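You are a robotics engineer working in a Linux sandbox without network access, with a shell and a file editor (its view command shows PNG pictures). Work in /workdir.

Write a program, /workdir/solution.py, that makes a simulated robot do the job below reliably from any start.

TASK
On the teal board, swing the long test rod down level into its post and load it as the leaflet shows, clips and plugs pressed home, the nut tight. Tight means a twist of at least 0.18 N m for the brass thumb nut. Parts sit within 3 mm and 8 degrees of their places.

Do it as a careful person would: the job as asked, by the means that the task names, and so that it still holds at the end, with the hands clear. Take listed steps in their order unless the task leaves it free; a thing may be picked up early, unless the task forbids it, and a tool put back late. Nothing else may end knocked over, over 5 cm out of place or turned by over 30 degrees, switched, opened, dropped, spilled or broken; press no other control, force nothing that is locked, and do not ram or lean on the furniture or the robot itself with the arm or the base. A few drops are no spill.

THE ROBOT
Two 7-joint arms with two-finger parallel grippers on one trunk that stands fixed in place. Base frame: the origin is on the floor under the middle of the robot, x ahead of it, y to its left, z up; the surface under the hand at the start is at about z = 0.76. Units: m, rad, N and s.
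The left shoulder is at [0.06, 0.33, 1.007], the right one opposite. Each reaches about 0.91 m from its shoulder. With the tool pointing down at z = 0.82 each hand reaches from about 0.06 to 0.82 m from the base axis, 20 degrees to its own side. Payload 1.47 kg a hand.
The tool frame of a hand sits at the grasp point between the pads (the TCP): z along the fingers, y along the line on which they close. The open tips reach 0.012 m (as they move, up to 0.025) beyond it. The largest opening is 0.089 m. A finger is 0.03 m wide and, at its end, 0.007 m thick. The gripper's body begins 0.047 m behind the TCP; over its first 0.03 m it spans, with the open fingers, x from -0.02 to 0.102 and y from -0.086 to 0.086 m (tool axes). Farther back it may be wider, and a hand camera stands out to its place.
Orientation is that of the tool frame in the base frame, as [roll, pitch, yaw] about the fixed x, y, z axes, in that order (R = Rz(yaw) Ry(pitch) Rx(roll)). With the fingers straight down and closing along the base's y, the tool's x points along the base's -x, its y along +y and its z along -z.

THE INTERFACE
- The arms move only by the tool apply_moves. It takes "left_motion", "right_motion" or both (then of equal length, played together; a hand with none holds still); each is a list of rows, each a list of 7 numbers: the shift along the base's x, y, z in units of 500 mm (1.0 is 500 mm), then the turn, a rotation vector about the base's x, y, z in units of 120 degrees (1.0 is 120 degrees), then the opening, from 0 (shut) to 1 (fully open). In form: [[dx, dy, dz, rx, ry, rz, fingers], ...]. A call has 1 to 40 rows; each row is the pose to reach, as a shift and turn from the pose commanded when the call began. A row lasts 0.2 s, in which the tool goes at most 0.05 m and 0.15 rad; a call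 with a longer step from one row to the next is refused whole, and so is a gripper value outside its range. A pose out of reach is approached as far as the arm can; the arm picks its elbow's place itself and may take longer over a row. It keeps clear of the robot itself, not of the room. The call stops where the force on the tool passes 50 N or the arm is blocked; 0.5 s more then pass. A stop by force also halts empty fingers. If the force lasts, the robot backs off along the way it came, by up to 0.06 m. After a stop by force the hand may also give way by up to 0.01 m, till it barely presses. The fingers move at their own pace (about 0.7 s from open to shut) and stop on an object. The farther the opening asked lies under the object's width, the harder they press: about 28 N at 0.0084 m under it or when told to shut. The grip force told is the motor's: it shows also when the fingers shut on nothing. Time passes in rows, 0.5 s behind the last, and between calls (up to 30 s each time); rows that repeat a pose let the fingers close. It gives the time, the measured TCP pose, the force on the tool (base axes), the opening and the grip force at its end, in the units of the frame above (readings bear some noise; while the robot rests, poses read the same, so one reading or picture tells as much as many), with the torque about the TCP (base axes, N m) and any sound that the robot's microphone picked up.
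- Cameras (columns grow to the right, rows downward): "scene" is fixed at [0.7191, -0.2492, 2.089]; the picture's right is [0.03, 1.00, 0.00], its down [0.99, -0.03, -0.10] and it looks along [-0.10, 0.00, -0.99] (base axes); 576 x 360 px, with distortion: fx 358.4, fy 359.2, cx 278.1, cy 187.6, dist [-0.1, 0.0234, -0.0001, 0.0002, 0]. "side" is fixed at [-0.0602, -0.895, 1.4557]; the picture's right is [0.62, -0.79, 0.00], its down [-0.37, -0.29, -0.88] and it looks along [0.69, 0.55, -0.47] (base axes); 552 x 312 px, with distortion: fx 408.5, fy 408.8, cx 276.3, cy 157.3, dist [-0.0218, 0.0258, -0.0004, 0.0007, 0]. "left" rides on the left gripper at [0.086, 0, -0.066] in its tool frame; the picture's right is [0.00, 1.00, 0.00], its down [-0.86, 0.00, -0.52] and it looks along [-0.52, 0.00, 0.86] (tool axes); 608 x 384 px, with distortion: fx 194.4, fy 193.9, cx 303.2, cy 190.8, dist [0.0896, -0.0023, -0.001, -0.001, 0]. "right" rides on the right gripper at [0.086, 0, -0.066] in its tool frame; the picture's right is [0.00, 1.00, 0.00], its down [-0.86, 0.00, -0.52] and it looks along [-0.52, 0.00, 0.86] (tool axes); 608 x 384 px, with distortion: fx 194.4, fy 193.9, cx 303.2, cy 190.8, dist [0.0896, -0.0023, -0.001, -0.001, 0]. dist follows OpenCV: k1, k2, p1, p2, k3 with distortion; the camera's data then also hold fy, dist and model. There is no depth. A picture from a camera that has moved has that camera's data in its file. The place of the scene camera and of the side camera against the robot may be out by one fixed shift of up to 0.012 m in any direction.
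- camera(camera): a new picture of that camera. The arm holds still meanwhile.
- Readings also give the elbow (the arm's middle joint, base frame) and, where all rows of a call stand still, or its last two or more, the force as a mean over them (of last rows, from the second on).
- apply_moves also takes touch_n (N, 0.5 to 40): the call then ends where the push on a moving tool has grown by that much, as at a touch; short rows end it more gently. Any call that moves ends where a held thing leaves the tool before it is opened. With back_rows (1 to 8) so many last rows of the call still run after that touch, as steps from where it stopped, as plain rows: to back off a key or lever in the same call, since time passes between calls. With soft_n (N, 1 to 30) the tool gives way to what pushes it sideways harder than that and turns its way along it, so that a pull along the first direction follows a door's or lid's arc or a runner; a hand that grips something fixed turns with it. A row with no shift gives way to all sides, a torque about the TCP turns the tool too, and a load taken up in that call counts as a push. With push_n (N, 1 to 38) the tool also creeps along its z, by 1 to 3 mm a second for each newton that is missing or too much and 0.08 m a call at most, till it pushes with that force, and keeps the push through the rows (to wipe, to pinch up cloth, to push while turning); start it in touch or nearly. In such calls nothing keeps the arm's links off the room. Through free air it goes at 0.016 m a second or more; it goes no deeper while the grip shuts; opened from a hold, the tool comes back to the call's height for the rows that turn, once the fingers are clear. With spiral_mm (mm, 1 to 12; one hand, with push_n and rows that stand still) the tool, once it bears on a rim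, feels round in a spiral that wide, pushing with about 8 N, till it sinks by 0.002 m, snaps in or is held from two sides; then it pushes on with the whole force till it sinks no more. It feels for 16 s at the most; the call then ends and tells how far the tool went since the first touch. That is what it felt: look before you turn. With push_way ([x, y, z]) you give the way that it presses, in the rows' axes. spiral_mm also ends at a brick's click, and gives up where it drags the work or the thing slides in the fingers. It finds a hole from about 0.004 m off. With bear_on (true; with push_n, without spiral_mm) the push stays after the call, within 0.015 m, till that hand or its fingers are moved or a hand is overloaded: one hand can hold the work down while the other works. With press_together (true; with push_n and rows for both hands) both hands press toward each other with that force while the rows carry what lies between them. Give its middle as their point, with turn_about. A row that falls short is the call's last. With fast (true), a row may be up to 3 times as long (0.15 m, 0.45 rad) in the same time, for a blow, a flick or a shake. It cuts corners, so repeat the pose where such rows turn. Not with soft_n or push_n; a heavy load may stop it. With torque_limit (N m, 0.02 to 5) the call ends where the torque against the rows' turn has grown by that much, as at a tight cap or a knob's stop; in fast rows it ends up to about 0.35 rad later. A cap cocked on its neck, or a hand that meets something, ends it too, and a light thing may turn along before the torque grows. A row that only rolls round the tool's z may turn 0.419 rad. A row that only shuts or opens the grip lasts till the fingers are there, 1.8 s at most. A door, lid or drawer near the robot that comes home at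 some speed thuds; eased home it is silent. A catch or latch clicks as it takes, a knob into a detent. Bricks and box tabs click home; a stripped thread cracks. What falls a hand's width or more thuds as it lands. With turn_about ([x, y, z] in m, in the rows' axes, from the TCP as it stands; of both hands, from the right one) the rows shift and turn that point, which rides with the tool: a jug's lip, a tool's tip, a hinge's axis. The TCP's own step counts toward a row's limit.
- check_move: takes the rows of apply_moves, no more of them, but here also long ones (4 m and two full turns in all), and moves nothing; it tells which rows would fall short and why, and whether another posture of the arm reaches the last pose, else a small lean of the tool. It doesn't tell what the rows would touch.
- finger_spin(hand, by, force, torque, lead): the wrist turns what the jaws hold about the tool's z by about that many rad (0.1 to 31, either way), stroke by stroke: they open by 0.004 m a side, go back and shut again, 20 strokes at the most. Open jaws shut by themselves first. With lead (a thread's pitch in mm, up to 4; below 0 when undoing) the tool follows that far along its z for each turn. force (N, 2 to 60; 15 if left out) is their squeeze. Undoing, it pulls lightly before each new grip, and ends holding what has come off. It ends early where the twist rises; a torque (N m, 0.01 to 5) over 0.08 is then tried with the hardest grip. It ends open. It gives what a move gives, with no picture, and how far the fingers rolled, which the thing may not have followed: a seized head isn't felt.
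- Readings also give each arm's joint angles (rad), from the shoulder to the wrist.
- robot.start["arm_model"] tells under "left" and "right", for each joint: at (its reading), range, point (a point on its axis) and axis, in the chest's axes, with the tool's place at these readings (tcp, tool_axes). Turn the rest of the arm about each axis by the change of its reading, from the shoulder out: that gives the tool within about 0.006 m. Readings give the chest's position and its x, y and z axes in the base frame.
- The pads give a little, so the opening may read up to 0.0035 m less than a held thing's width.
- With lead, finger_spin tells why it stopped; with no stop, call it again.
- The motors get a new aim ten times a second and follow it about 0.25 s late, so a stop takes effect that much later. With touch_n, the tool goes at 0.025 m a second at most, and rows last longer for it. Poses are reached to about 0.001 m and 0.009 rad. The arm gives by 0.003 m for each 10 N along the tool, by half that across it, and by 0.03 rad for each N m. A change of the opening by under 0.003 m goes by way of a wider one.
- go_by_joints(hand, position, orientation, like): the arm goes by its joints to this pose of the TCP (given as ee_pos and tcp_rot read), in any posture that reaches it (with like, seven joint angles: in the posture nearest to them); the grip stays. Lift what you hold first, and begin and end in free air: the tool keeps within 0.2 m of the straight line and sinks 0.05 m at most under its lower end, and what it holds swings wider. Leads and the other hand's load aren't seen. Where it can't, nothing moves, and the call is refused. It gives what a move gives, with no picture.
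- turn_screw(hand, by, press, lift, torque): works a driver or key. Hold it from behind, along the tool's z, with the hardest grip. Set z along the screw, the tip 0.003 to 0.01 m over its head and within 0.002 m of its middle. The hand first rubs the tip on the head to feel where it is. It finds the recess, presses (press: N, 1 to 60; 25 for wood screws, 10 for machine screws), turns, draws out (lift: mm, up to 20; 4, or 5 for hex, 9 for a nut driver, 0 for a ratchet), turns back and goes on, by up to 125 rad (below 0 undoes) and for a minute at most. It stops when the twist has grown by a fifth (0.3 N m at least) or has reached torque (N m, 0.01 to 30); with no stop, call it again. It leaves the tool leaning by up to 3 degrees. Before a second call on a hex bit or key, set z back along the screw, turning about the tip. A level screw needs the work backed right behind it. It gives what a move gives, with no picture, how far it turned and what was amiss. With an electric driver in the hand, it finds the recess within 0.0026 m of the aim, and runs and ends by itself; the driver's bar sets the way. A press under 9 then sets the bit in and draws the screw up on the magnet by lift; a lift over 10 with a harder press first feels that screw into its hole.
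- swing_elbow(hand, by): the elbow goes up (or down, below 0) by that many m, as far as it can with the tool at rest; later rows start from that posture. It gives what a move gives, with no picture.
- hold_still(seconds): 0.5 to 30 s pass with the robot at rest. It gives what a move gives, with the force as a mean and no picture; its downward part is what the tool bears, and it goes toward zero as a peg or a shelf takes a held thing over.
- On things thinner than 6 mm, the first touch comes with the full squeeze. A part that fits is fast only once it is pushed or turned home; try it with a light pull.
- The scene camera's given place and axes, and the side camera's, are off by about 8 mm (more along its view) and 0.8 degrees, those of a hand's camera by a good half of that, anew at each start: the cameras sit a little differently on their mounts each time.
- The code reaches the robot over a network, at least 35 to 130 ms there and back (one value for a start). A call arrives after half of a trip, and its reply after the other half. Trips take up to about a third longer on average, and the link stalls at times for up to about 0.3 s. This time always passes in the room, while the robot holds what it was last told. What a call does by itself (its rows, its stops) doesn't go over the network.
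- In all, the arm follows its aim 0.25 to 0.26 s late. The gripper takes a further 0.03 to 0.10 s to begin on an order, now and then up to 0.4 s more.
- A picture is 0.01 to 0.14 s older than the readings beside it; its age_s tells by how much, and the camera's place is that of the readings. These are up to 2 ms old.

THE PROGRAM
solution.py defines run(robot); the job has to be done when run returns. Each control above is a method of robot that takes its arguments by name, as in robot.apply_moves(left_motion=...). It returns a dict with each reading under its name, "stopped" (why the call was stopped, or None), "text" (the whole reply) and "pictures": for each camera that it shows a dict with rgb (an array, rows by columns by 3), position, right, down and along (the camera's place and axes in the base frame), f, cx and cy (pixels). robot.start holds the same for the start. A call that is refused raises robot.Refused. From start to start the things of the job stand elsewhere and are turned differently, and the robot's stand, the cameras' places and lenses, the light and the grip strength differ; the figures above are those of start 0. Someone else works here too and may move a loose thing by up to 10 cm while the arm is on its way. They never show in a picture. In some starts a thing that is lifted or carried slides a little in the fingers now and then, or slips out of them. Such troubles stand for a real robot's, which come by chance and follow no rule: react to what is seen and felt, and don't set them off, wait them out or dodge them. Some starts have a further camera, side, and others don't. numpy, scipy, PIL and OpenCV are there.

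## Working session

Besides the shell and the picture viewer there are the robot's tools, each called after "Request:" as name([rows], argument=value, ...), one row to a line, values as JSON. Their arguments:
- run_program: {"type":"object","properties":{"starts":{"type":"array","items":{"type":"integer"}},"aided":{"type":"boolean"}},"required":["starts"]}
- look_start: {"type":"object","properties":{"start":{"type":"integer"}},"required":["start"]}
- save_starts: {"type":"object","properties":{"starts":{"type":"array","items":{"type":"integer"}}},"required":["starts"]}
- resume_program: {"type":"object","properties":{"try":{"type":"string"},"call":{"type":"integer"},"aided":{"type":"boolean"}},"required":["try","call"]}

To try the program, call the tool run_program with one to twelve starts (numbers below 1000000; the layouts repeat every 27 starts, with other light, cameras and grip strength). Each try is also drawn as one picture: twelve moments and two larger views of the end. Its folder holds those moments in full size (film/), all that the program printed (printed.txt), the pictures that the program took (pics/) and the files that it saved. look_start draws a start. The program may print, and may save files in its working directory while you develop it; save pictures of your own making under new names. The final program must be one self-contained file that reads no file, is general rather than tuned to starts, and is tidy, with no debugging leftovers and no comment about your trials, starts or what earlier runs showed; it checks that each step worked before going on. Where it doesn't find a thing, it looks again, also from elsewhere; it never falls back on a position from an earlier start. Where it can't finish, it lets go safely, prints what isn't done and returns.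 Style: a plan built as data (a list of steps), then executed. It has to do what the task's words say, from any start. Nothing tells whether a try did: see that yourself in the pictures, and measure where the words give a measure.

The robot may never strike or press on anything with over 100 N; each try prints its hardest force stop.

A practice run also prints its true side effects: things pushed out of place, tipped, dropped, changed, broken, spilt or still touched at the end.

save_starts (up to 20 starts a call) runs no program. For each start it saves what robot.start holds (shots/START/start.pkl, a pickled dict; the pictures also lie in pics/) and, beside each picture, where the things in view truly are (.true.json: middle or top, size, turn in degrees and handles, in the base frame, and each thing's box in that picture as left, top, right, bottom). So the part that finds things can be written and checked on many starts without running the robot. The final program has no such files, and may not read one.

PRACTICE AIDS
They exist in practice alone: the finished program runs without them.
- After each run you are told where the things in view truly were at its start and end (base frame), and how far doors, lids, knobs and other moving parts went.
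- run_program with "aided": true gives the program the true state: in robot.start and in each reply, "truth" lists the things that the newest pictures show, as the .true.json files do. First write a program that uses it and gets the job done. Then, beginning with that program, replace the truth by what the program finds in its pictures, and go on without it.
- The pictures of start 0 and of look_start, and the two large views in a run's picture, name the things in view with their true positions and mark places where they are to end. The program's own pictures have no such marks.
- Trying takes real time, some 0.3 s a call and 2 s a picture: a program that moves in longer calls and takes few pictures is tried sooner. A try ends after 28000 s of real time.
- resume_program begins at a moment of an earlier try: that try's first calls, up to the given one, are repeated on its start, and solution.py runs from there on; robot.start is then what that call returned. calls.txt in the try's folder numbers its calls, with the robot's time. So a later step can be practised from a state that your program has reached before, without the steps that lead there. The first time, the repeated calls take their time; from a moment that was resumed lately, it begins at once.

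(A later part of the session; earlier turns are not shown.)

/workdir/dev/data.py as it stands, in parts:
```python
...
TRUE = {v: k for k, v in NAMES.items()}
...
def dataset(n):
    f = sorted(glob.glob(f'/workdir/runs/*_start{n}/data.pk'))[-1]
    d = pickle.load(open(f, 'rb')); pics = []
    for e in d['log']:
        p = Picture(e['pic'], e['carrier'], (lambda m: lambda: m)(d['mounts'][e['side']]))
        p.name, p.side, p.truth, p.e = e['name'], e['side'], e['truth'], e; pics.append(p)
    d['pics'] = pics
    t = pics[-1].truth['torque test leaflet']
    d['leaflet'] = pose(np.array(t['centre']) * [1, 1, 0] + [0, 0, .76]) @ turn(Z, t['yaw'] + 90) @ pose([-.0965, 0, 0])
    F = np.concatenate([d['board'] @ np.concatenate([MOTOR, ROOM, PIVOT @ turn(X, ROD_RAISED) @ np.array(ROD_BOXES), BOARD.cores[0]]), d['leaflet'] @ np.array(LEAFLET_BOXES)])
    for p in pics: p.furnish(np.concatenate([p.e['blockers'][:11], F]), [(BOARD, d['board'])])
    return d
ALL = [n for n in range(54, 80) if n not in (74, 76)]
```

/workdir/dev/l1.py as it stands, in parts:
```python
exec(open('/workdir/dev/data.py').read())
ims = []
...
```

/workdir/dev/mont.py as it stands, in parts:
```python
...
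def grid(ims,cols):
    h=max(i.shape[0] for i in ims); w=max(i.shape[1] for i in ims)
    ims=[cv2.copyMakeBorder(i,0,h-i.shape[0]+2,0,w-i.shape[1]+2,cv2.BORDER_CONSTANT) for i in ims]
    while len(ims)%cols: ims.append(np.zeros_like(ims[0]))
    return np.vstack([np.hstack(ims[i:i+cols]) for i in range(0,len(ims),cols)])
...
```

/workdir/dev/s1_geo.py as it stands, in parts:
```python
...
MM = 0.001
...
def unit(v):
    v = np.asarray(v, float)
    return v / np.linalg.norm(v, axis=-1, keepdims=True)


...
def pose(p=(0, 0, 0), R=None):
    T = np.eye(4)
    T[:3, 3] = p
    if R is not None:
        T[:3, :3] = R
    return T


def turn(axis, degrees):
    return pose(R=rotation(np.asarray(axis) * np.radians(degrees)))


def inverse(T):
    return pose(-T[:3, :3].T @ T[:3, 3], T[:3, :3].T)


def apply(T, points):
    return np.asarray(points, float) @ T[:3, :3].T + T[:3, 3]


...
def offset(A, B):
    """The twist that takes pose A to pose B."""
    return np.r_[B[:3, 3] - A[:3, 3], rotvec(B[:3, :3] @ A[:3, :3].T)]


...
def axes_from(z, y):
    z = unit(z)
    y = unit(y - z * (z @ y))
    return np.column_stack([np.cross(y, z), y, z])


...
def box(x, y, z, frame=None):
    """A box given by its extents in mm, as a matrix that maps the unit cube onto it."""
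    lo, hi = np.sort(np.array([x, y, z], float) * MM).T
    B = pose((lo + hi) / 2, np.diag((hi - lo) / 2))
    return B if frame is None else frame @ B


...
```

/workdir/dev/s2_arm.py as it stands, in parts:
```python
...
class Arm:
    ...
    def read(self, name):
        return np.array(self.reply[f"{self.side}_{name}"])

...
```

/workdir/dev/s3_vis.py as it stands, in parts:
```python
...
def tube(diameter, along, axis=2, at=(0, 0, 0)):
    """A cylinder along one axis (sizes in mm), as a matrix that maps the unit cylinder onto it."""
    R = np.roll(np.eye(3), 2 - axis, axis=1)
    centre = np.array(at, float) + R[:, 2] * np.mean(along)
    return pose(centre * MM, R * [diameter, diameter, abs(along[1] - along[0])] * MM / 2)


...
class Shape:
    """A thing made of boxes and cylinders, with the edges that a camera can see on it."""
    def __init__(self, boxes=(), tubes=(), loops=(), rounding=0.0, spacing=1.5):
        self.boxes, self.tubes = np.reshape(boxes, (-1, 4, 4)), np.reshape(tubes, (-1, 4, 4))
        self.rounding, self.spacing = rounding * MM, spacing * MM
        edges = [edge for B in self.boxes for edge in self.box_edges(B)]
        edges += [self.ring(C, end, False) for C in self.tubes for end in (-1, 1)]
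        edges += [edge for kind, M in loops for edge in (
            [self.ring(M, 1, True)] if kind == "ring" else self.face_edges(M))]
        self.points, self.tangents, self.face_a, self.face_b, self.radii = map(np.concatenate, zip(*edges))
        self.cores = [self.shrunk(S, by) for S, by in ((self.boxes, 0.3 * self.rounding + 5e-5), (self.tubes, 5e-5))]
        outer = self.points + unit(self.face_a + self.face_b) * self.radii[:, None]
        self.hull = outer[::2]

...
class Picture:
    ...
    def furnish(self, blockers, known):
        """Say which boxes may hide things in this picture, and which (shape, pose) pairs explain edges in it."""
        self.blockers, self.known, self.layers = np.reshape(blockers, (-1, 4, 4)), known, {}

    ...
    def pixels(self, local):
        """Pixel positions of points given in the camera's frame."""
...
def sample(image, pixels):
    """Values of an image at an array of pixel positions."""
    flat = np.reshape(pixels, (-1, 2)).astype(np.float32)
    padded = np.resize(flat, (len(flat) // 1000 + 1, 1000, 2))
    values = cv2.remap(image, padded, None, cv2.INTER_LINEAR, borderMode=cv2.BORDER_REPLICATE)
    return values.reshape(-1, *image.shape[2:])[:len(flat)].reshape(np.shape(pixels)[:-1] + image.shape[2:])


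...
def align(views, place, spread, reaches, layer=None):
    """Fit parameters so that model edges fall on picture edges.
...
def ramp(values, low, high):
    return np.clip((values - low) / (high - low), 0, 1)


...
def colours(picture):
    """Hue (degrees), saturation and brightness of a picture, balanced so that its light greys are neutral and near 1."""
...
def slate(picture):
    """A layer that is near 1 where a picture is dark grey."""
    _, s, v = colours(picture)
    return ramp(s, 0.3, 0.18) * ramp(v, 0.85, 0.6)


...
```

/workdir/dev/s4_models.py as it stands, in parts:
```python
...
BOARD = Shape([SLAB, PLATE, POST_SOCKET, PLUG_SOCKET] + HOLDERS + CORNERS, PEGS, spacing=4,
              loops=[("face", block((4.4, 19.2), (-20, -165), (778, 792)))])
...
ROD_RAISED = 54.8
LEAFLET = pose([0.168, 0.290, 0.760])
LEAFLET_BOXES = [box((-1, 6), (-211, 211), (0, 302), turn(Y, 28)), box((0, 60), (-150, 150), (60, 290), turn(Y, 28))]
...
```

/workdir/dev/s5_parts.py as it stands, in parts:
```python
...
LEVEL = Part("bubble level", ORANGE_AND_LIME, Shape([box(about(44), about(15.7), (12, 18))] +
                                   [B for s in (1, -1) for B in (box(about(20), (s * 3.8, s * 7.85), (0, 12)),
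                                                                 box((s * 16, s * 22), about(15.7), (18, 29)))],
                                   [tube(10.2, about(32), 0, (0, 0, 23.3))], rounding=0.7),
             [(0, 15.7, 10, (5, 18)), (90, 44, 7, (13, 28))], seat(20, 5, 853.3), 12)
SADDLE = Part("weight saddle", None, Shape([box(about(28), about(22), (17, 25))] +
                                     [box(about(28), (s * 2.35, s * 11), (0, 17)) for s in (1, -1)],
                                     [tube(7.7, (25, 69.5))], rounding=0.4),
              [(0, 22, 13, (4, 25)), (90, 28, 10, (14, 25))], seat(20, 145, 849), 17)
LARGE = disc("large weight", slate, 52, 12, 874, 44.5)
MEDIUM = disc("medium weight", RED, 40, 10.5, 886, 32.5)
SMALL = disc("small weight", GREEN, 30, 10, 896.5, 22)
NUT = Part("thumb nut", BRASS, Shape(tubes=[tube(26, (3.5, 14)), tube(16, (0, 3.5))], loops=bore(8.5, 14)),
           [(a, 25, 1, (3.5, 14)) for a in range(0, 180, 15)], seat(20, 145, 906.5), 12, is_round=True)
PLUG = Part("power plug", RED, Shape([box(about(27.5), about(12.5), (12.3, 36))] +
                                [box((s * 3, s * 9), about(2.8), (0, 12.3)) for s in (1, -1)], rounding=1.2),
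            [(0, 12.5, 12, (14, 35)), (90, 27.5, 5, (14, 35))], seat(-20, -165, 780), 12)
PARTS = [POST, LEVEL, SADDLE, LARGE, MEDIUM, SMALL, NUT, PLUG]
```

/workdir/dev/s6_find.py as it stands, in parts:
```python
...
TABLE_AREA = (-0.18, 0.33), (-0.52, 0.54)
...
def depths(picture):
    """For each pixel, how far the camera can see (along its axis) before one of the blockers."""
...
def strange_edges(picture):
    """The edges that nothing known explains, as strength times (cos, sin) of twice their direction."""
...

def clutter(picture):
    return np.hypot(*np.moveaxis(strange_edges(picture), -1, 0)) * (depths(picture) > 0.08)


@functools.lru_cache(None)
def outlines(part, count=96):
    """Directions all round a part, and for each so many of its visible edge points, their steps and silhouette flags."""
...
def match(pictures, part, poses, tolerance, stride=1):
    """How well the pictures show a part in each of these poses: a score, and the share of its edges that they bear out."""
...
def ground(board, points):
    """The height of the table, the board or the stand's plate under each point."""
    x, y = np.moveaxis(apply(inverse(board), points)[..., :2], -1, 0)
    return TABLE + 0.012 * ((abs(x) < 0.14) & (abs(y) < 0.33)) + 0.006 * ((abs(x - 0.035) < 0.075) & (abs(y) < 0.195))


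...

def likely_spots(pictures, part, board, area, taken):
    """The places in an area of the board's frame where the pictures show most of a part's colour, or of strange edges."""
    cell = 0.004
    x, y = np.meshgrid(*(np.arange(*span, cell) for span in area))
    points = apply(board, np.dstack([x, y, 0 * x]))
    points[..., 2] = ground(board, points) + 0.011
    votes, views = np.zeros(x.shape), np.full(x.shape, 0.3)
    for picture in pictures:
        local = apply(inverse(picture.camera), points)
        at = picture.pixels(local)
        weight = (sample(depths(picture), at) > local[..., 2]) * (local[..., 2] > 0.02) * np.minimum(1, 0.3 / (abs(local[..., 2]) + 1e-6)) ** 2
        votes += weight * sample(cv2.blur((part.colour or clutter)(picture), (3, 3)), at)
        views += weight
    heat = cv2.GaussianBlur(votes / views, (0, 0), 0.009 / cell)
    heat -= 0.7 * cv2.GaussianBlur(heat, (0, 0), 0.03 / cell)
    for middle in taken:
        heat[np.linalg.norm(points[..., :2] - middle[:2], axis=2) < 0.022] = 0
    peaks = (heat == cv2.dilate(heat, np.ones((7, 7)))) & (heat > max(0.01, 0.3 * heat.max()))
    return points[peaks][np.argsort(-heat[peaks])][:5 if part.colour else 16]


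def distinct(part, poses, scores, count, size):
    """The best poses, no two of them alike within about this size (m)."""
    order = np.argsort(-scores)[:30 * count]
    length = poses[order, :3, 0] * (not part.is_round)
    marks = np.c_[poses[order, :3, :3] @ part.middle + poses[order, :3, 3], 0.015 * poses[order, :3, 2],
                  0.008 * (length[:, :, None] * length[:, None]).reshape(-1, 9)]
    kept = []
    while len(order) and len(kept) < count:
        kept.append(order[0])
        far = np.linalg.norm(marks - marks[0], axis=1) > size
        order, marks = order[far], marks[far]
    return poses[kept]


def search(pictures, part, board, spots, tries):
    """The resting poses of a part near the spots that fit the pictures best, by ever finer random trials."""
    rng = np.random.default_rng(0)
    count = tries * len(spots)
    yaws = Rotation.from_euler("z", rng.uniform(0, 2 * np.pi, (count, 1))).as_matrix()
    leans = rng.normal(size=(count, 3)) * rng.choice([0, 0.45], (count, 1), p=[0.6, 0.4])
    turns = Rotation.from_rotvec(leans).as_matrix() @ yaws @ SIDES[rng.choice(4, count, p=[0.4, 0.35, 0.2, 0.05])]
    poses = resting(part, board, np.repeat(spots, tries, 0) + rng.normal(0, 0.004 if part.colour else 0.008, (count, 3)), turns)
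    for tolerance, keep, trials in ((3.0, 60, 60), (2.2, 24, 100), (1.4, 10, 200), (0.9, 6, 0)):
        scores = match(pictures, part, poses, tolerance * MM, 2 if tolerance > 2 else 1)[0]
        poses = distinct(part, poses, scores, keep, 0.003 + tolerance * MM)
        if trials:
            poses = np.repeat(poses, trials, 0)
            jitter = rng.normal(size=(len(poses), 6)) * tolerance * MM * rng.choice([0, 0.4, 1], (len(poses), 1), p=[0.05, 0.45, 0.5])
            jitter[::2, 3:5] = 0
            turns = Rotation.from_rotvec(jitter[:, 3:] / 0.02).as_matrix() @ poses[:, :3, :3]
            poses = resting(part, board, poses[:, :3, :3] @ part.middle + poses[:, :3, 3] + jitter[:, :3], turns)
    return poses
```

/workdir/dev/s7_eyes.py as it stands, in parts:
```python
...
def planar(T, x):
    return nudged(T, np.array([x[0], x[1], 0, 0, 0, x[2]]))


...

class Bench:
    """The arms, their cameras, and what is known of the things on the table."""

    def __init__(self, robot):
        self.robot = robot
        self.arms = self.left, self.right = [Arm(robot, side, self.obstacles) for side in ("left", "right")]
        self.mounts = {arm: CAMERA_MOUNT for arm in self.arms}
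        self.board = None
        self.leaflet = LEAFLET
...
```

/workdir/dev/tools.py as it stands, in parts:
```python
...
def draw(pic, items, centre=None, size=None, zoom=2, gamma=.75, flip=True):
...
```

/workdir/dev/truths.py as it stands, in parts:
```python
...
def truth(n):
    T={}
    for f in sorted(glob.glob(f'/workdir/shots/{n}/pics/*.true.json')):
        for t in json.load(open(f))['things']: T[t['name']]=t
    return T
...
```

View /workdir/view/a.png

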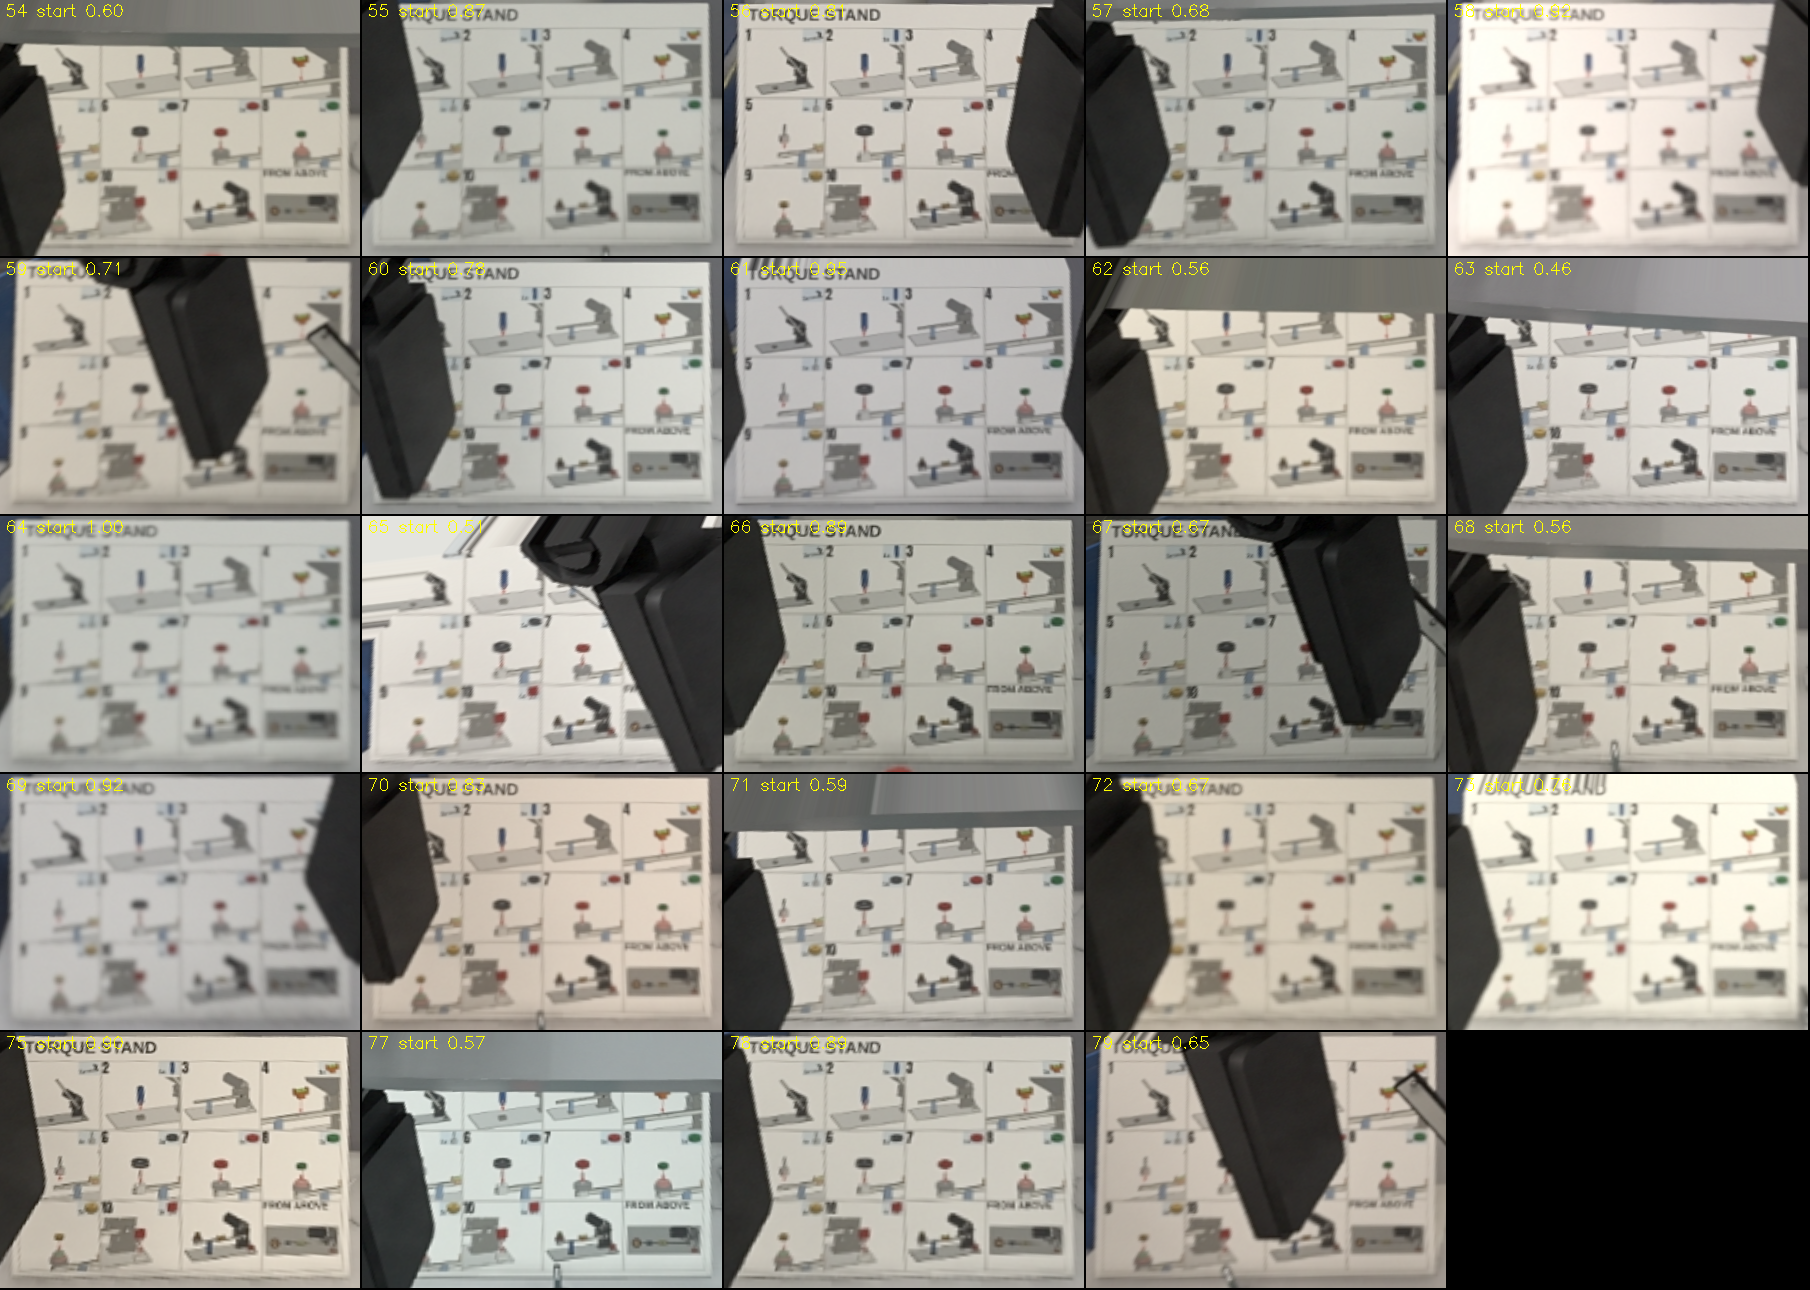

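```bash
cd /workdir
python3 - <<'EOF'
import re
s = open('dev/s4_models.py').read()
i = s.index('LEAFLET = pose')
s = s[:i] + '''LEAFLET = pose([0.186, 0.298, 0.760])
SHEET = turn(Y, 28) @ pose(R=axes_from(-X, Z))
EASEL = box((-212, 212), (0, 302), (-110, 2), SHEET)
EASEL_AT_MOST = box((-275, 275), (-30, 302), (-110, 40), SHEET)
PRINT = Shape(loops=[("face", box((106, 197.5), (33.5, 69), (0, 1), SHEET))], spacing=3)
RISER_LEG = Shape(tubes=[tube(22, (760, 836), at=(182, -99, 0)), tube(38, (760, 766), at=(182, -99, 0))], spacing=3)
ROOM = [box((-175, 700), (-1200, 560), (660, 760)), box((200, 900), (520, 1200), (660, 1000)),
        box((155, 600), (-620, -70), (836, 858)), *RISER_LEG.tubes,
        box((205, 600), (-620, -70), (760, 836)), box((163, 600), (-620, -420), (760, 900)),
        box((175, 212), (-270, -190), (858, 888)), box((186, 200), (-420, -60), (858, 868)),
        box((225, 600), (-620, -70), (858, 920)), box((192, 310), (-75, -12), (845, 890)),
        box((270, 400), (-160, 10), (858, 972))]
'''
open('dev/s4_models.py', 'w').write(s)
s = open('dev/s3_vis.py').read()
s = s.replace('''        self.hull = outer[::2]''', '''        self.hull = outer[::2]''')
open('dev/s3_vis.py', 'w').write(s)
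s = open('dev/s7_eyes.py').read()
s = s.replace('''class Bench:''', '''def spot_leaflet(pictures, board):
    """The leaflet's pose in the board's frame, from the grey plate printed in its corner. None if that isn't seen."""
    shifts = np.arange(-48, 49, 3) * MM
    poses = np.array([planar(LEAFLET, x) for x in itertools.product(shifts, shifts, np.radians(np.arange(-12, 13, 2)))])
    inwards = PRINT.points.mean(0) - PRINT.points[::2]
    inwards = unit(inwards - PRINT.tangents[::2] * (inwards * PRINT.tangents[::2]).sum(1, keepdims=True)) * 3.5 * MM
    contrast, count = np.zeros(len(poses)), np.full(len(poses), 20.0)
    for picture in pictures:
        local = inverse(picture.camera) @ board @ poses
        dark, light = ((PRINT.points[::2] + s * inwards) @ local[:, :3, :3].swapaxes(1, 2) + local[:, None, :3, 3] for s in (1, -1))
        at, beside, shade = picture.pixels(dark), picture.pixels(light), np.log(colours(picture)[2] + 0.05)
        seen = (dark[..., 2] > 0.05) & (sample(depths(picture), at) > 0.1)
        contrast += (np.clip(sample(shade, beside) - sample(shade, at), -0.5, 0.5) * seen).sum(1)
        count += seen.sum(1)
    best = poses[np.argmax(contrast / count)]
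    if (contrast / count).max() < 0.2:
        return None
    views = [(p, PRINT) for p in pictures if apply(inverse(p.camera) @ board @ best, PRINT.points)[:, 2].min() > 0.05]
    return planar(best, align(views, lambda x, i: inverse(views[i][0].camera) @ board @ planar(best, x), [0.005, 0.005, 0.05], (3, 2, 1.5)))


class Bench:''')
open('dev/s7_eyes.py', 'w').write(s)
s = open('dev/data.py').read()
s = s.replace("d['leaflet'] @ np.array(LEAFLET_BOXES)]", "[d['leaflet'] @ EASEL]]").replace("[(BOARD, d['board'])]", "[(BOARD, d['board']), (RISER_LEG, d['board'])]")
open('dev/data.py', 'w').write(s)
EOF
cat > dev/l2.py <<'EOF'
exec(open('/workdir/dev/data.py').read())
import time
for n in ALL:
    d = dataset(n); ov = [p for p in d['pics'] if p.name == 'ov']
    for p in ov: p.furnish(p.blockers[:-1], [])
    t = time.time(); L = spot_leaflet(ov[3:], d['board'])
    print(n, None if L is None else offset(d['leaflet'], d['board'] @ L)[[0, 1, 5]] * [1000, 1000, 57.3], round(time.time() - t, 1))
EOF
python3 dev/l2.py
```

```text
54 [-0.23  1.05  0.01] 1.6
55 [-0.12  0.84  0.19] 1.7
56 [-0.81  0.69 -0.11] 1.4
57 [ 0.34  1.89 -0.84] 2.0
58 [-1.15  1.62 -0.25] 2.5
59 [-0.62  1.73 -0.56] 2.7
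60 [-0.15  0.02  0.31] 2.5
61 [-2.07  0.47  0.7 ] 1.3
62 [-0.04  1.06  0.07] 1.4
63 [ 0.44  1.45 -0.7 ] 1.4
64 [ 0.03  1.57 -0.55] 2.3
65 [-0.51  0.9   0.03] 2.6
66 [-0.23  1.05 -0.17] 2.2
67 [0.17 0.29 0.25] 2.0
68 [-0.69  0.74  0.44] 1.6
69 [-0.24  1.09  0.06] 1.1
70 [-0.51  1.05  0.25] 1.4
71 [ 0.52  1.52 -0.47] 1.6
72 [-0.79  0.16  0.57] 2.5
73 [-0.33  1.06 -0.4 ] 2.1
75 [-0.51  1.19 -0.2 ] 2.4
77 [-0.78  0.89  0.21] 2.0
78 [-0.53  0.75  0.03] 1.7
79 [-0.57  0.74  0.54] 1.4
```

```bash
cd /workdir; cat > dev/f3.py <<'EOF'
exec(open('/workdir/dev/data.py').read())
import time
def heatmap(pictures, board, layer, heights, mode):
    cell = 0.004
    x, y = np.meshgrid(*(np.arange(*span, cell) for span in TABLE_AREA))
    points = apply(board, np.dstack([x, y, 0 * x])); g = ground(board, points); out = 0
    for h in heights:
        points[..., 2] = g + h
        votes, views = np.zeros(x.shape), np.full(x.shape, 0.3)
        for picture in pictures:
            local = apply(inverse(picture.camera), points)
            at = picture.pixels(local)
            weight = (sample(depths(picture), at) > local[..., 2]) * (local[..., 2] > 0.02) * np.minimum(1, 0.3 / (abs(local[..., 2]) + 1e-6)) ** 2
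            v = sample(cv2.blur(layer(picture), (3, 3)), at) * weight
            v = cv2.GaussianBlur(v, (0, 0), 0.007 / cell); w = cv2.GaussianBlur(weight, (0, 0), 0.007 / cell)
            votes += np.sqrt(v * w) if mode else v
            views += w
        out = out + (votes / views) ** (2 if mode else 1)
    return points, out / len(heights)
@per_picture
def cs(p): return clutter(p) * cv2.dilate(slate(p), np.ones((3, 3)))
@per_picture
def cl(p): return clutter(p)
@per_picture
def odd(p):
    _, s, v = colours(p); m = cv2.medianBlur(np.uint8(np.clip(v, 0, 2) * 120), 31) / 120
    return clutter(p) * cv2.dilate(np.float32(ramp(np.abs(np.log((v + .03) / (m + .03))), .15, .4)), np.ones((3, 3)))
@per_picture
def darker(p):
    _, s, v = colours(p); m = cv2.medianBlur(np.uint8(np.clip(v, 0, 2) * 120), 31) / 120
    return clutter(p) * cv2.dilate(np.float32(np.maximum(ramp(-np.log((v + .03) / (m + .03)), .1, .3), slate(p))), np.ones((3, 3)))
V = [('cl', cl, [.011], 0), ('cl2', cl, [.011], 1), ('cs', cs, [.011], 0), ('cs2', cs, [.011], 1), ('odd2', odd, [.011], 1), ('dark2', darker, [.011], 1), ('dark3', darker, [.011, .025], 1), ('cl3', cl, [.011, .025], 1)]
res = []
for n in ALL:
    d = dataset(n); ov = [p for p in d['pics'] if p.name == 'ov']; B = d['board']
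    taken = [np.array(ov[-1].truth[TRUE[q]]['centre']) for q in PARTS if q is not SADDLE]
    true = np.array(ov[-1].truth[TRUE[SADDLE]]['centre']); row = []
    for name, layer, hs, mode in V:
        pts, heat = heatmap(ov, B, layer, hs, mode)
        for m in taken: heat[np.linalg.norm(pts[..., :2] - m[:2], axis=2) < 0.032] = 0
        near = np.linalg.norm(pts[..., :2] - true[:2], axis=2) < 0.008
        row.append((heat > heat[near].mean()).sum())
    res.append(row); print(n, row, flush=True)
print([v[0] for v in V]); print(np.median(res, 0), np.max(res, 0))
EOF
python3 dev/f3.py
```

```text
54 [np.int64(702), np.int64(629), np.int64(714), np.int64(536), np.int64(92), np.int64(606), np.int64(561), np.int64(479)]
55 [np.int64(1198), np.int64(1008), np.int64(1184), np.int64(888), np.int64(352), np.int64(963), np.int64(744), np.int64(707)]
56 [np.int64(1671), np.int64(1425), np.int64(1729), np.int64(1205), np.int64(513), np.int64(857), np.int64(655), np.int64(1042)]
57 [np.int64(837), np.int64(452), np.int64(2228), np.int64(1521), np.int64(145), np.int64(342), np.int64(380), np.int64(408)]
58 [np.int64(934), np.int64(783), np.int64(1272), np.int64(937), np.int64(61), np.int64(518), np.int64(564), np.int64(693)]
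59 [np.int64(725), np.int64(517), np.int64(856), np.int64(636), np.int64(25), np.int64(533), np.int64(541), np.int64(442)]
60 [np.int64(633), np.int64(430), np.int64(470), np.int64(389), np.int64(164), np.int64(396), np.int64(408), np.int64(546)]
61 [np.int64(309), np.int64(249), np.int64(778), np.int64(551), np.int64(16), np.int64(365), np.int64(349), np.int64(204)]
62 [np.int64(167), np.int64(200), np.int64(739), np.int64(633), np.int64(45), np.int64(315), np.int64(565), np.int64(302)]
63 [np.int64(851), np.int64(653), np.int64(572), np.int64(414), np.int64(23), np.int64(336), np.int64(351), np.int64(532)]
64 [np.int64(1001), np.int64(880), np.int64(1213), np.int64(876), np.int64(51), np.int64(740), np.int64(717), np.int64(617)]
65 [np.int64(555), np.int64(390), np.int64(695), np.int64(522), np.int64(28), np.int64(427), np.int64(460), np.int64(422)]
66 [np.int64(613), np.int64(502), np.int64(1030), np.int64(692), np.int64(36), np.int64(366), np.int64(418), np.int64(521)]
67 [np.int64(367), np.int64(327), np.int64(687), np.int64(580), np.int64(86), np.int64(602), np.int64(492), np.int64(299)]
68 [np.int64(1482), np.int64(1662), np.int64(1740), np.int64(1500), np.int64(500), np.int64(1305), np.int64(1019), np.int64(1096)]
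69 [np.int64(639), np.int64(594), np.int64(2161), np.int64(1831), np.int64(512), np.int64(1177), np.int64(663), np.int64(353)]
70 [np.int64(1222), np.int64(1006), np.int64(968), np.int64(719), np.int64(246), np.int64(703), np.int64(596), np.int64(722)]
71 [np.int64(717), np.int64(671), np.int64(1102), np.int64(1094), np.int64(132), np.int64(678), np.int64(599), np.int64(684)]
72 [np.int64(646), np.int64(513), np.int64(741), np.int64(535), np.int64(22), np.int64(385), np.int64(464), np.int64(475)]
73 [np.int64(623), np.int64(441), np.int64(711), np.int64(569), np.int64(283), np.int64(460), np.int64(359), np.int64(474)]
75 [np.int64(1489), np.int64(1087), np.int64(701), np.int64(519), np.int64(423), np.int64(524), np.int64(349), np.int64(721)]
77 [np.int64(1060), np.int64(835), np.int64(1221), np.int64(849), np.int64(110), np.int64(560), np.int64(523), np.int64(761)]
78 [np.int64(1184), np.int64(1011), np.int64(1248), np.int64(909), np.int64(173), np.int64(593), np.int64(610), np.int64(765)]
79 [np.int64(1358), np.int64(1103), np.int64(1035), np.int64(713), np.int64(248), np.int64(703), np.int64(620), np.int64(740)]
['cl', 'cl2', 'cs', 'cs2', 'odd2', 'dark2', 'dark3', 'cl3']
[781.  641.  999.  702.5 121.  546.5 551.  539. ] [1671 1662 2228 1831  513 1305 1019 1096]
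```

```bash
cd /workdir; python3 - <<'EOF'
s = open('dev/s6_find.py').read()
a = s.index('def clutter'); b = s.index('@functools.lru_cache(None)\ndef outlines')
s = s[:a] + '''@per_picture
def clutter(picture):
    """A layer that is high at strange edges of things darker or lighter than what lies around them."""
    brightness = colours(picture)[2]
    around = cv2.medianBlur(np.uint8(np.clip(brightness, 0, 2) * 120), 31) / np.float32(120)
    unlike = cv2.dilate(ramp(np.abs(np.log((brightness + 0.03) / (around + 0.03))), 0.15, 0.4), np.ones((3, 3)))
    return np.hypot(*np.moveaxis(strange_edges(picture), -1, 0)) * unlike * (depths(picture) > 0.08)


''' + s[b:]
a = s.index('def likely_spots'); b = s.index('def distinct')
s = s[:a] + '''def likely_spots(pictures, part, board, area, taken):
    """The points in an area of the board's frame where the pictures show most of a part's colour, or of strange edges."""
    cell = 0.004
    x, y = np.meshgrid(*(np.arange(*span, cell) for span in area))
    points = apply(board, np.dstack([x, y, 0 * x]))
    points[..., 2] = ground(board, points) + 0.011
    votes, views = np.zeros(x.shape), np.full(x.shape, 0.3)
    for picture in pictures:
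        local = apply(inverse(picture.camera), points)
        at, depth = picture.pixels(local), np.maximum(local[..., 2], 1e-3)
        weight = (sample(depths(picture), at) > depth) * (depth > 0.02) * np.minimum(1, 0.3 / depth) ** 2
        shown = weight * sample(cv2.blur((part.colour or clutter)(picture), (3, 3)), at)
        shown, weight = (cv2.GaussianBlur(layer, (0, 0), 0.007 / cell) for layer in (shown, weight))
        votes += np.sqrt(shown * weight)
        views += weight
    heat = (votes / views) ** 2
    for middle in taken:
        heat[np.linalg.norm(points[..., :2] - middle[:2], axis=2) < 0.022] = 0
    warm = heat > max(0.002, (0.3 if part.colour else 0.05) * heat.max())
    return points[warm][np.argsort(-heat[warm])][:1000]


''' + s[b:]
s = s.replace('''def search(pictures, part, board, spots, tries):''', '''def search(pictures, part, board, spots, count):''').replace('''    count = tries * len(spots)
''', '').replace("np.repeat(spots, tries, 0) + rng.normal(0, 0.004 if part.colour else 0.008, (count, 3))", "np.resize(spots, (count, 3)) + rng.normal(0, 0.003, (count, 3))")
open('dev/s6_find.py', 'w').write(s)
EOF
cat > dev/f1.py <<'EOF'
exec(open('/workdir/dev/data.py').read())
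import time
for n in [int(a) for a in sys.argv[1:]] or ALL:
    d = dataset(n); ov = [p for p in d['pics'] if p.name == 'ov']; t0 = time.time(); taken = [apply(d['board'], [.03, -.26, .8])]; line = f'{n}'
    for part in [LEVEL, MEDIUM, SMALL, NUT, PLUG, LARGE, SADDLE]:
        spots = likely_spots(ov, part, d['board'], TABLE_AREA, taken)
        if not len(spots): line += f' | {part.name[:5]} none'; continue
        T = search(ov, part, d['board'], spots, int(np.clip(60 * len(spots), 6000, 20000 if part.colour else 60000)))
        sc, share = match(ov, part, T, 0.9 * MM); c = apply(T[0], part.middle); taken.append(c)
        true = np.array(ov[-1].truth[TRUE[part]]['centre']); err = np.linalg.norm(c - true) * 1000
        ds = np.linalg.norm(spots[:, :2] - true[:2], axis=1).min() * 1000
        line += f' | {part.name.split()[-1 if "weight" not in part.name[3:] else 0][:4]} {err:.0f} {share[0]:.2f} n{len(spots)}' + (f' d{ds:.0f}' if ds > 5 else '') + (' !!' if err > 6 else '')
    print(line, f'{time.time() - t0:.0f}s', flush=True)
EOF
(python3 dev/f1.py 54 55 56 57 58 59 60 61 62 63 64 65 > /tmp/a.txt 2>&1 & python3 dev/f1.py 66 67 68 69 70 71 72 73 75 77 78 79 > /tmp/b.txt 2>&1; wait); cat /tmp/a.txt /tmp/b.txt
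```

```text
54 | leve 2 0.56 n84 | medi 2 1.06 n200 | smal 2 0.77 n76 | nut 1 0.69 n71 | plug 2 0.63 n105 | larg 1 0.81 n1000 | sadd 2 0.49 n1000 30s
55 | leve 1 0.72 n92 | medi 1 1.02 n163 | smal 1 0.90 n72 | nut 1 0.70 n63 | plug 0 0.63 n85 | larg 2 0.92 n1000 | sadd 0 0.41 n1000 24s
56 | leve 1 0.60 n104 | medi 1 1.00 n173 | smal 1 0.84 n68 | nut 1 0.69 n58 | plug 0 0.76 n100 | larg 2 0.94 n1000 | sadd 1 0.49 n1000 22s
57 | leve 2 0.48 n120 | medi 2 0.96 n181 | smal 1 0.79 n73 | nut 1 0.78 n64 | plug 12 0.63 n131 !! | larg 2 0.86 n1000 | sadd 1 0.43 n1000 20s
58 | leve 1 0.48 n116 | medi 1 0.92 n203 | smal 2 0.85 n73 | nut 1 0.82 n58 | plug 1 0.64 n119 | larg 4 0.79 n1000 | sadd 531 0.41 n1000 !! 15s
59 | leve 2 0.61 n105 | medi 1 0.94 n155 | smal 2 0.80 n65 | nut 1 0.81 n64 | plug 0 0.90 n99 | larg 1 0.88 n1000 | sadd 0 0.50 n1000 15s
60 | leve 1 0.61 n104 | medi 1 0.96 n189 | smal 2 0.95 n68 | nut 1 0.80 n76 | plug 1 0.62 n119 | larg 1 0.81 n1000 | sadd 1 0.41 n1000 17s
61 | leve 1 0.66 n103 | medi 0 0.94 n181 | smal 1 0.85 n72 | nut 0 0.71 n76 | plug 1 0.69 n87 | larg 1 0.74 n1000 | sadd 0 0.38 n1000 14s
62 | leve 2 0.58 n101 | medi 2 0.92 n151 | smal 2 0.81 n62 | nut 7 0.85 n55 !! | plug 3 0.57 n148 | larg 1 0.84 n1000 | sadd 1 0.44 n1000 14s
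63 | leve 1 0.47 n84 | medi 1 0.90 n190 | smal 0 0.72 n67 | nut 1 0.79 n56 | plug 1 0.76 n111 | larg 2 1.07 n1000 | sadd 531 0.66 n1000 !! 14s
64 | leve 0 0.69 n99 | medi 2 0.97 n168 | smal 2 0.79 n66 | nut 0 0.76 n67 | plug 1 0.75 n108 | larg 0 1.15 n1000 | sadd 1 0.46 n1000 14s
65 | leve 1 0.63 n109 | medi 2 1.00 n151 | smal 1 0.65 n69 | nut 1 0.67 n72 | plug 1 0.81 n91 | larg 1 0.83 n1000 | sadd 0 0.52 n1000 13s
66 | leve 1 0.64 n92 | medi 1 1.04 n170 | smal 1 0.76 n64 | nut 1 0.78 n54 | plug 0 0.93 n101 | larg 2 0.85 n1000 | sadd 0 0.37 n1000 31s
67 | leve 1 0.67 n86 | medi 2 0.90 n195 | smal 1 0.88 n69 | nut 1 0.80 n62 | plug 2 0.67 n129 | larg 1 0.91 n1000 | sadd 0 0.47 n1000 23s
68 | leve 1 0.59 n87 | medi 2 0.94 n192 | smal 2 0.72 n77 | nut 1 0.70 n70 | plug 10 0.59 n98 !! | larg 2 0.88 n1000 | sadd 0 0.42 n1000 23s
69 | leve 1 0.63 n99 | medi 1 1.06 n173 | smal 1 0.80 n75 | nut 1 0.78 n64 | plug 2 0.62 n86 | larg 2 0.82 n1000 | sadd 1 0.45 n1000 18s
70 | leve 0 0.68 n85 | medi 1 0.89 n192 | smal 2 0.80 n57 | nut 1 0.79 n53 | plug 1 0.80 n110 | larg 1 0.90 n1000 | sadd 1 0.51 n1000 16s
71 | leve 1 0.62 n96 | medi 1 1.05 n179 | smal 1 0.82 n88 | nut 1 0.80 n77 | plug 1 0.78 n96 | larg 1 0.88 n1000 | sadd 1 0.40 n1000 15s
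72 | leve 1 0.61 n100 | medi 2 1.04 n177 | smal 1 0.80 n68 | nut 1 0.82 n59 | plug 1 0.69 n86 | larg 1 0.95 n1000 | sadd 1 0.39 n1000 15s
73 | leve 1 0.63 n103 | medi 1 0.91 n212 | smal 0 0.79 n70 | nut 1 0.79 n60 | plug 0 0.65 n133 | larg 1 0.94 n1000 | sadd 0 0.43 n1000 15s
75 | leve 2 0.60 n104 | medi 1 0.93 n212 | smal 1 0.78 n72 | nut 1 0.71 n55 | plug 2 0.67 n128 | larg 1 0.83 n1000 | sadd 0 0.35 n1000 14s
77 | leve 1 0.71 n96 | medi 2 0.98 n159 | smal 1 0.77 n70 | nut 1 0.68 n62 | plug 1 0.70 n64 | larg 1 0.74 n1000 | sadd 0 0.47 n1000 14s
78 | leve 1 0.67 n92 | medi 2 0.95 n176 | smal 1 0.85 n65 | nut 1 0.69 n62 | plug 1 0.76 n93 | larg 1 0.86 n1000 | sadd 1 0.42 n1000 14s
79 | leve 2 0.61 n108 | medi 1 0.89 n149 | smal 1 0.83 n69 | nut 1 0.81 n60 | plug 1 0.57 n149 | larg 1 0.79 n1000 | sadd 0 0.43 n1000 14s
```

```bash
cd /workdir
cat > dev/f2.py <<'EOF'
exec(open('/workdir/dev/data.py').read())
ims = []
for n, part in [(58, SADDLE), (63, SADDLE), (57, PLUG), (68, PLUG)]:
    d = dataset(n); ov = [p for p in d['pics'] if p.name == 'ov']; B = d['board']
    taken = [np.array(ov[-1].truth[TRUE[q]]['centre']) for q in PARTS if q is not part]
    spots = likely_spots(ov, part, B, TABLE_AREA, taken)
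    T = search(ov, part, B, spots, 60000 if part is SADDLE else 8000); sc = match(ov, part, T, .9 * MM)
    print(n, [(apply(inverse(B) @ t, part.middle) * 1000).round() for t in T], sc)
    c = apply(T[0], part.middle)
    ims += [draw(p, [(part.shape, T[0])], c, (70, 70), zoom=4) for p in ov]
cv2.imwrite('/workdir/view/a.png', grid(ims, 6))
EOF
python3 dev/f2.py
```

```text
58 [array([  50., -188.,  790.]), array([  53., -187.,  788.]), array([  50., -188.,  792.]), array([  50., -189.,  793.]), array([  54., -189.,  793.]), array([  49., -191.,  798.])] (array([53.42, 42.01, 39.89, 35.99, 33.48, 32.69]), array([0.38, 0.37, 0.36, 0.34, 0.34, 0.33]))
63 [array([-104.,  277.,  807.]), array([312., -64., 772.]), array([306., -63., 774.]), array([311., -67., 773.]), array([158., 462., 797.]), array([155., 465., 796.])] (array([40.78, 38.46, 37.51, 36.48, 36.31, 35.73]), array([0.35, 0.59, 0.58, 0.58, 0.69, 0.65]))
57 [array([ 150., -131.,  772.]), array([ 143., -139.,  777.]), array([ 141., -139.,  779.]), array([ 142., -141.,  778.]), array([ 142., -141.,  779.]), array([ 149., -131.,  773.])] (array([51.62, 49.7 , 44.83, 44.07, 43.5 , 42.94]), array([0.6 , 0.56, 0.52, 0.5 , 0.52, 0.56]))
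68 [array([ -33., -333.,  778.]), array([ -35., -340.,  775.]), array([ -31., -334.,  781.]), array([ -34., -340.,  773.])] (array([107.06,  97.52,  95.77,  95.31]), array([0.58, 0.57, 0.56, 0.59]))
```

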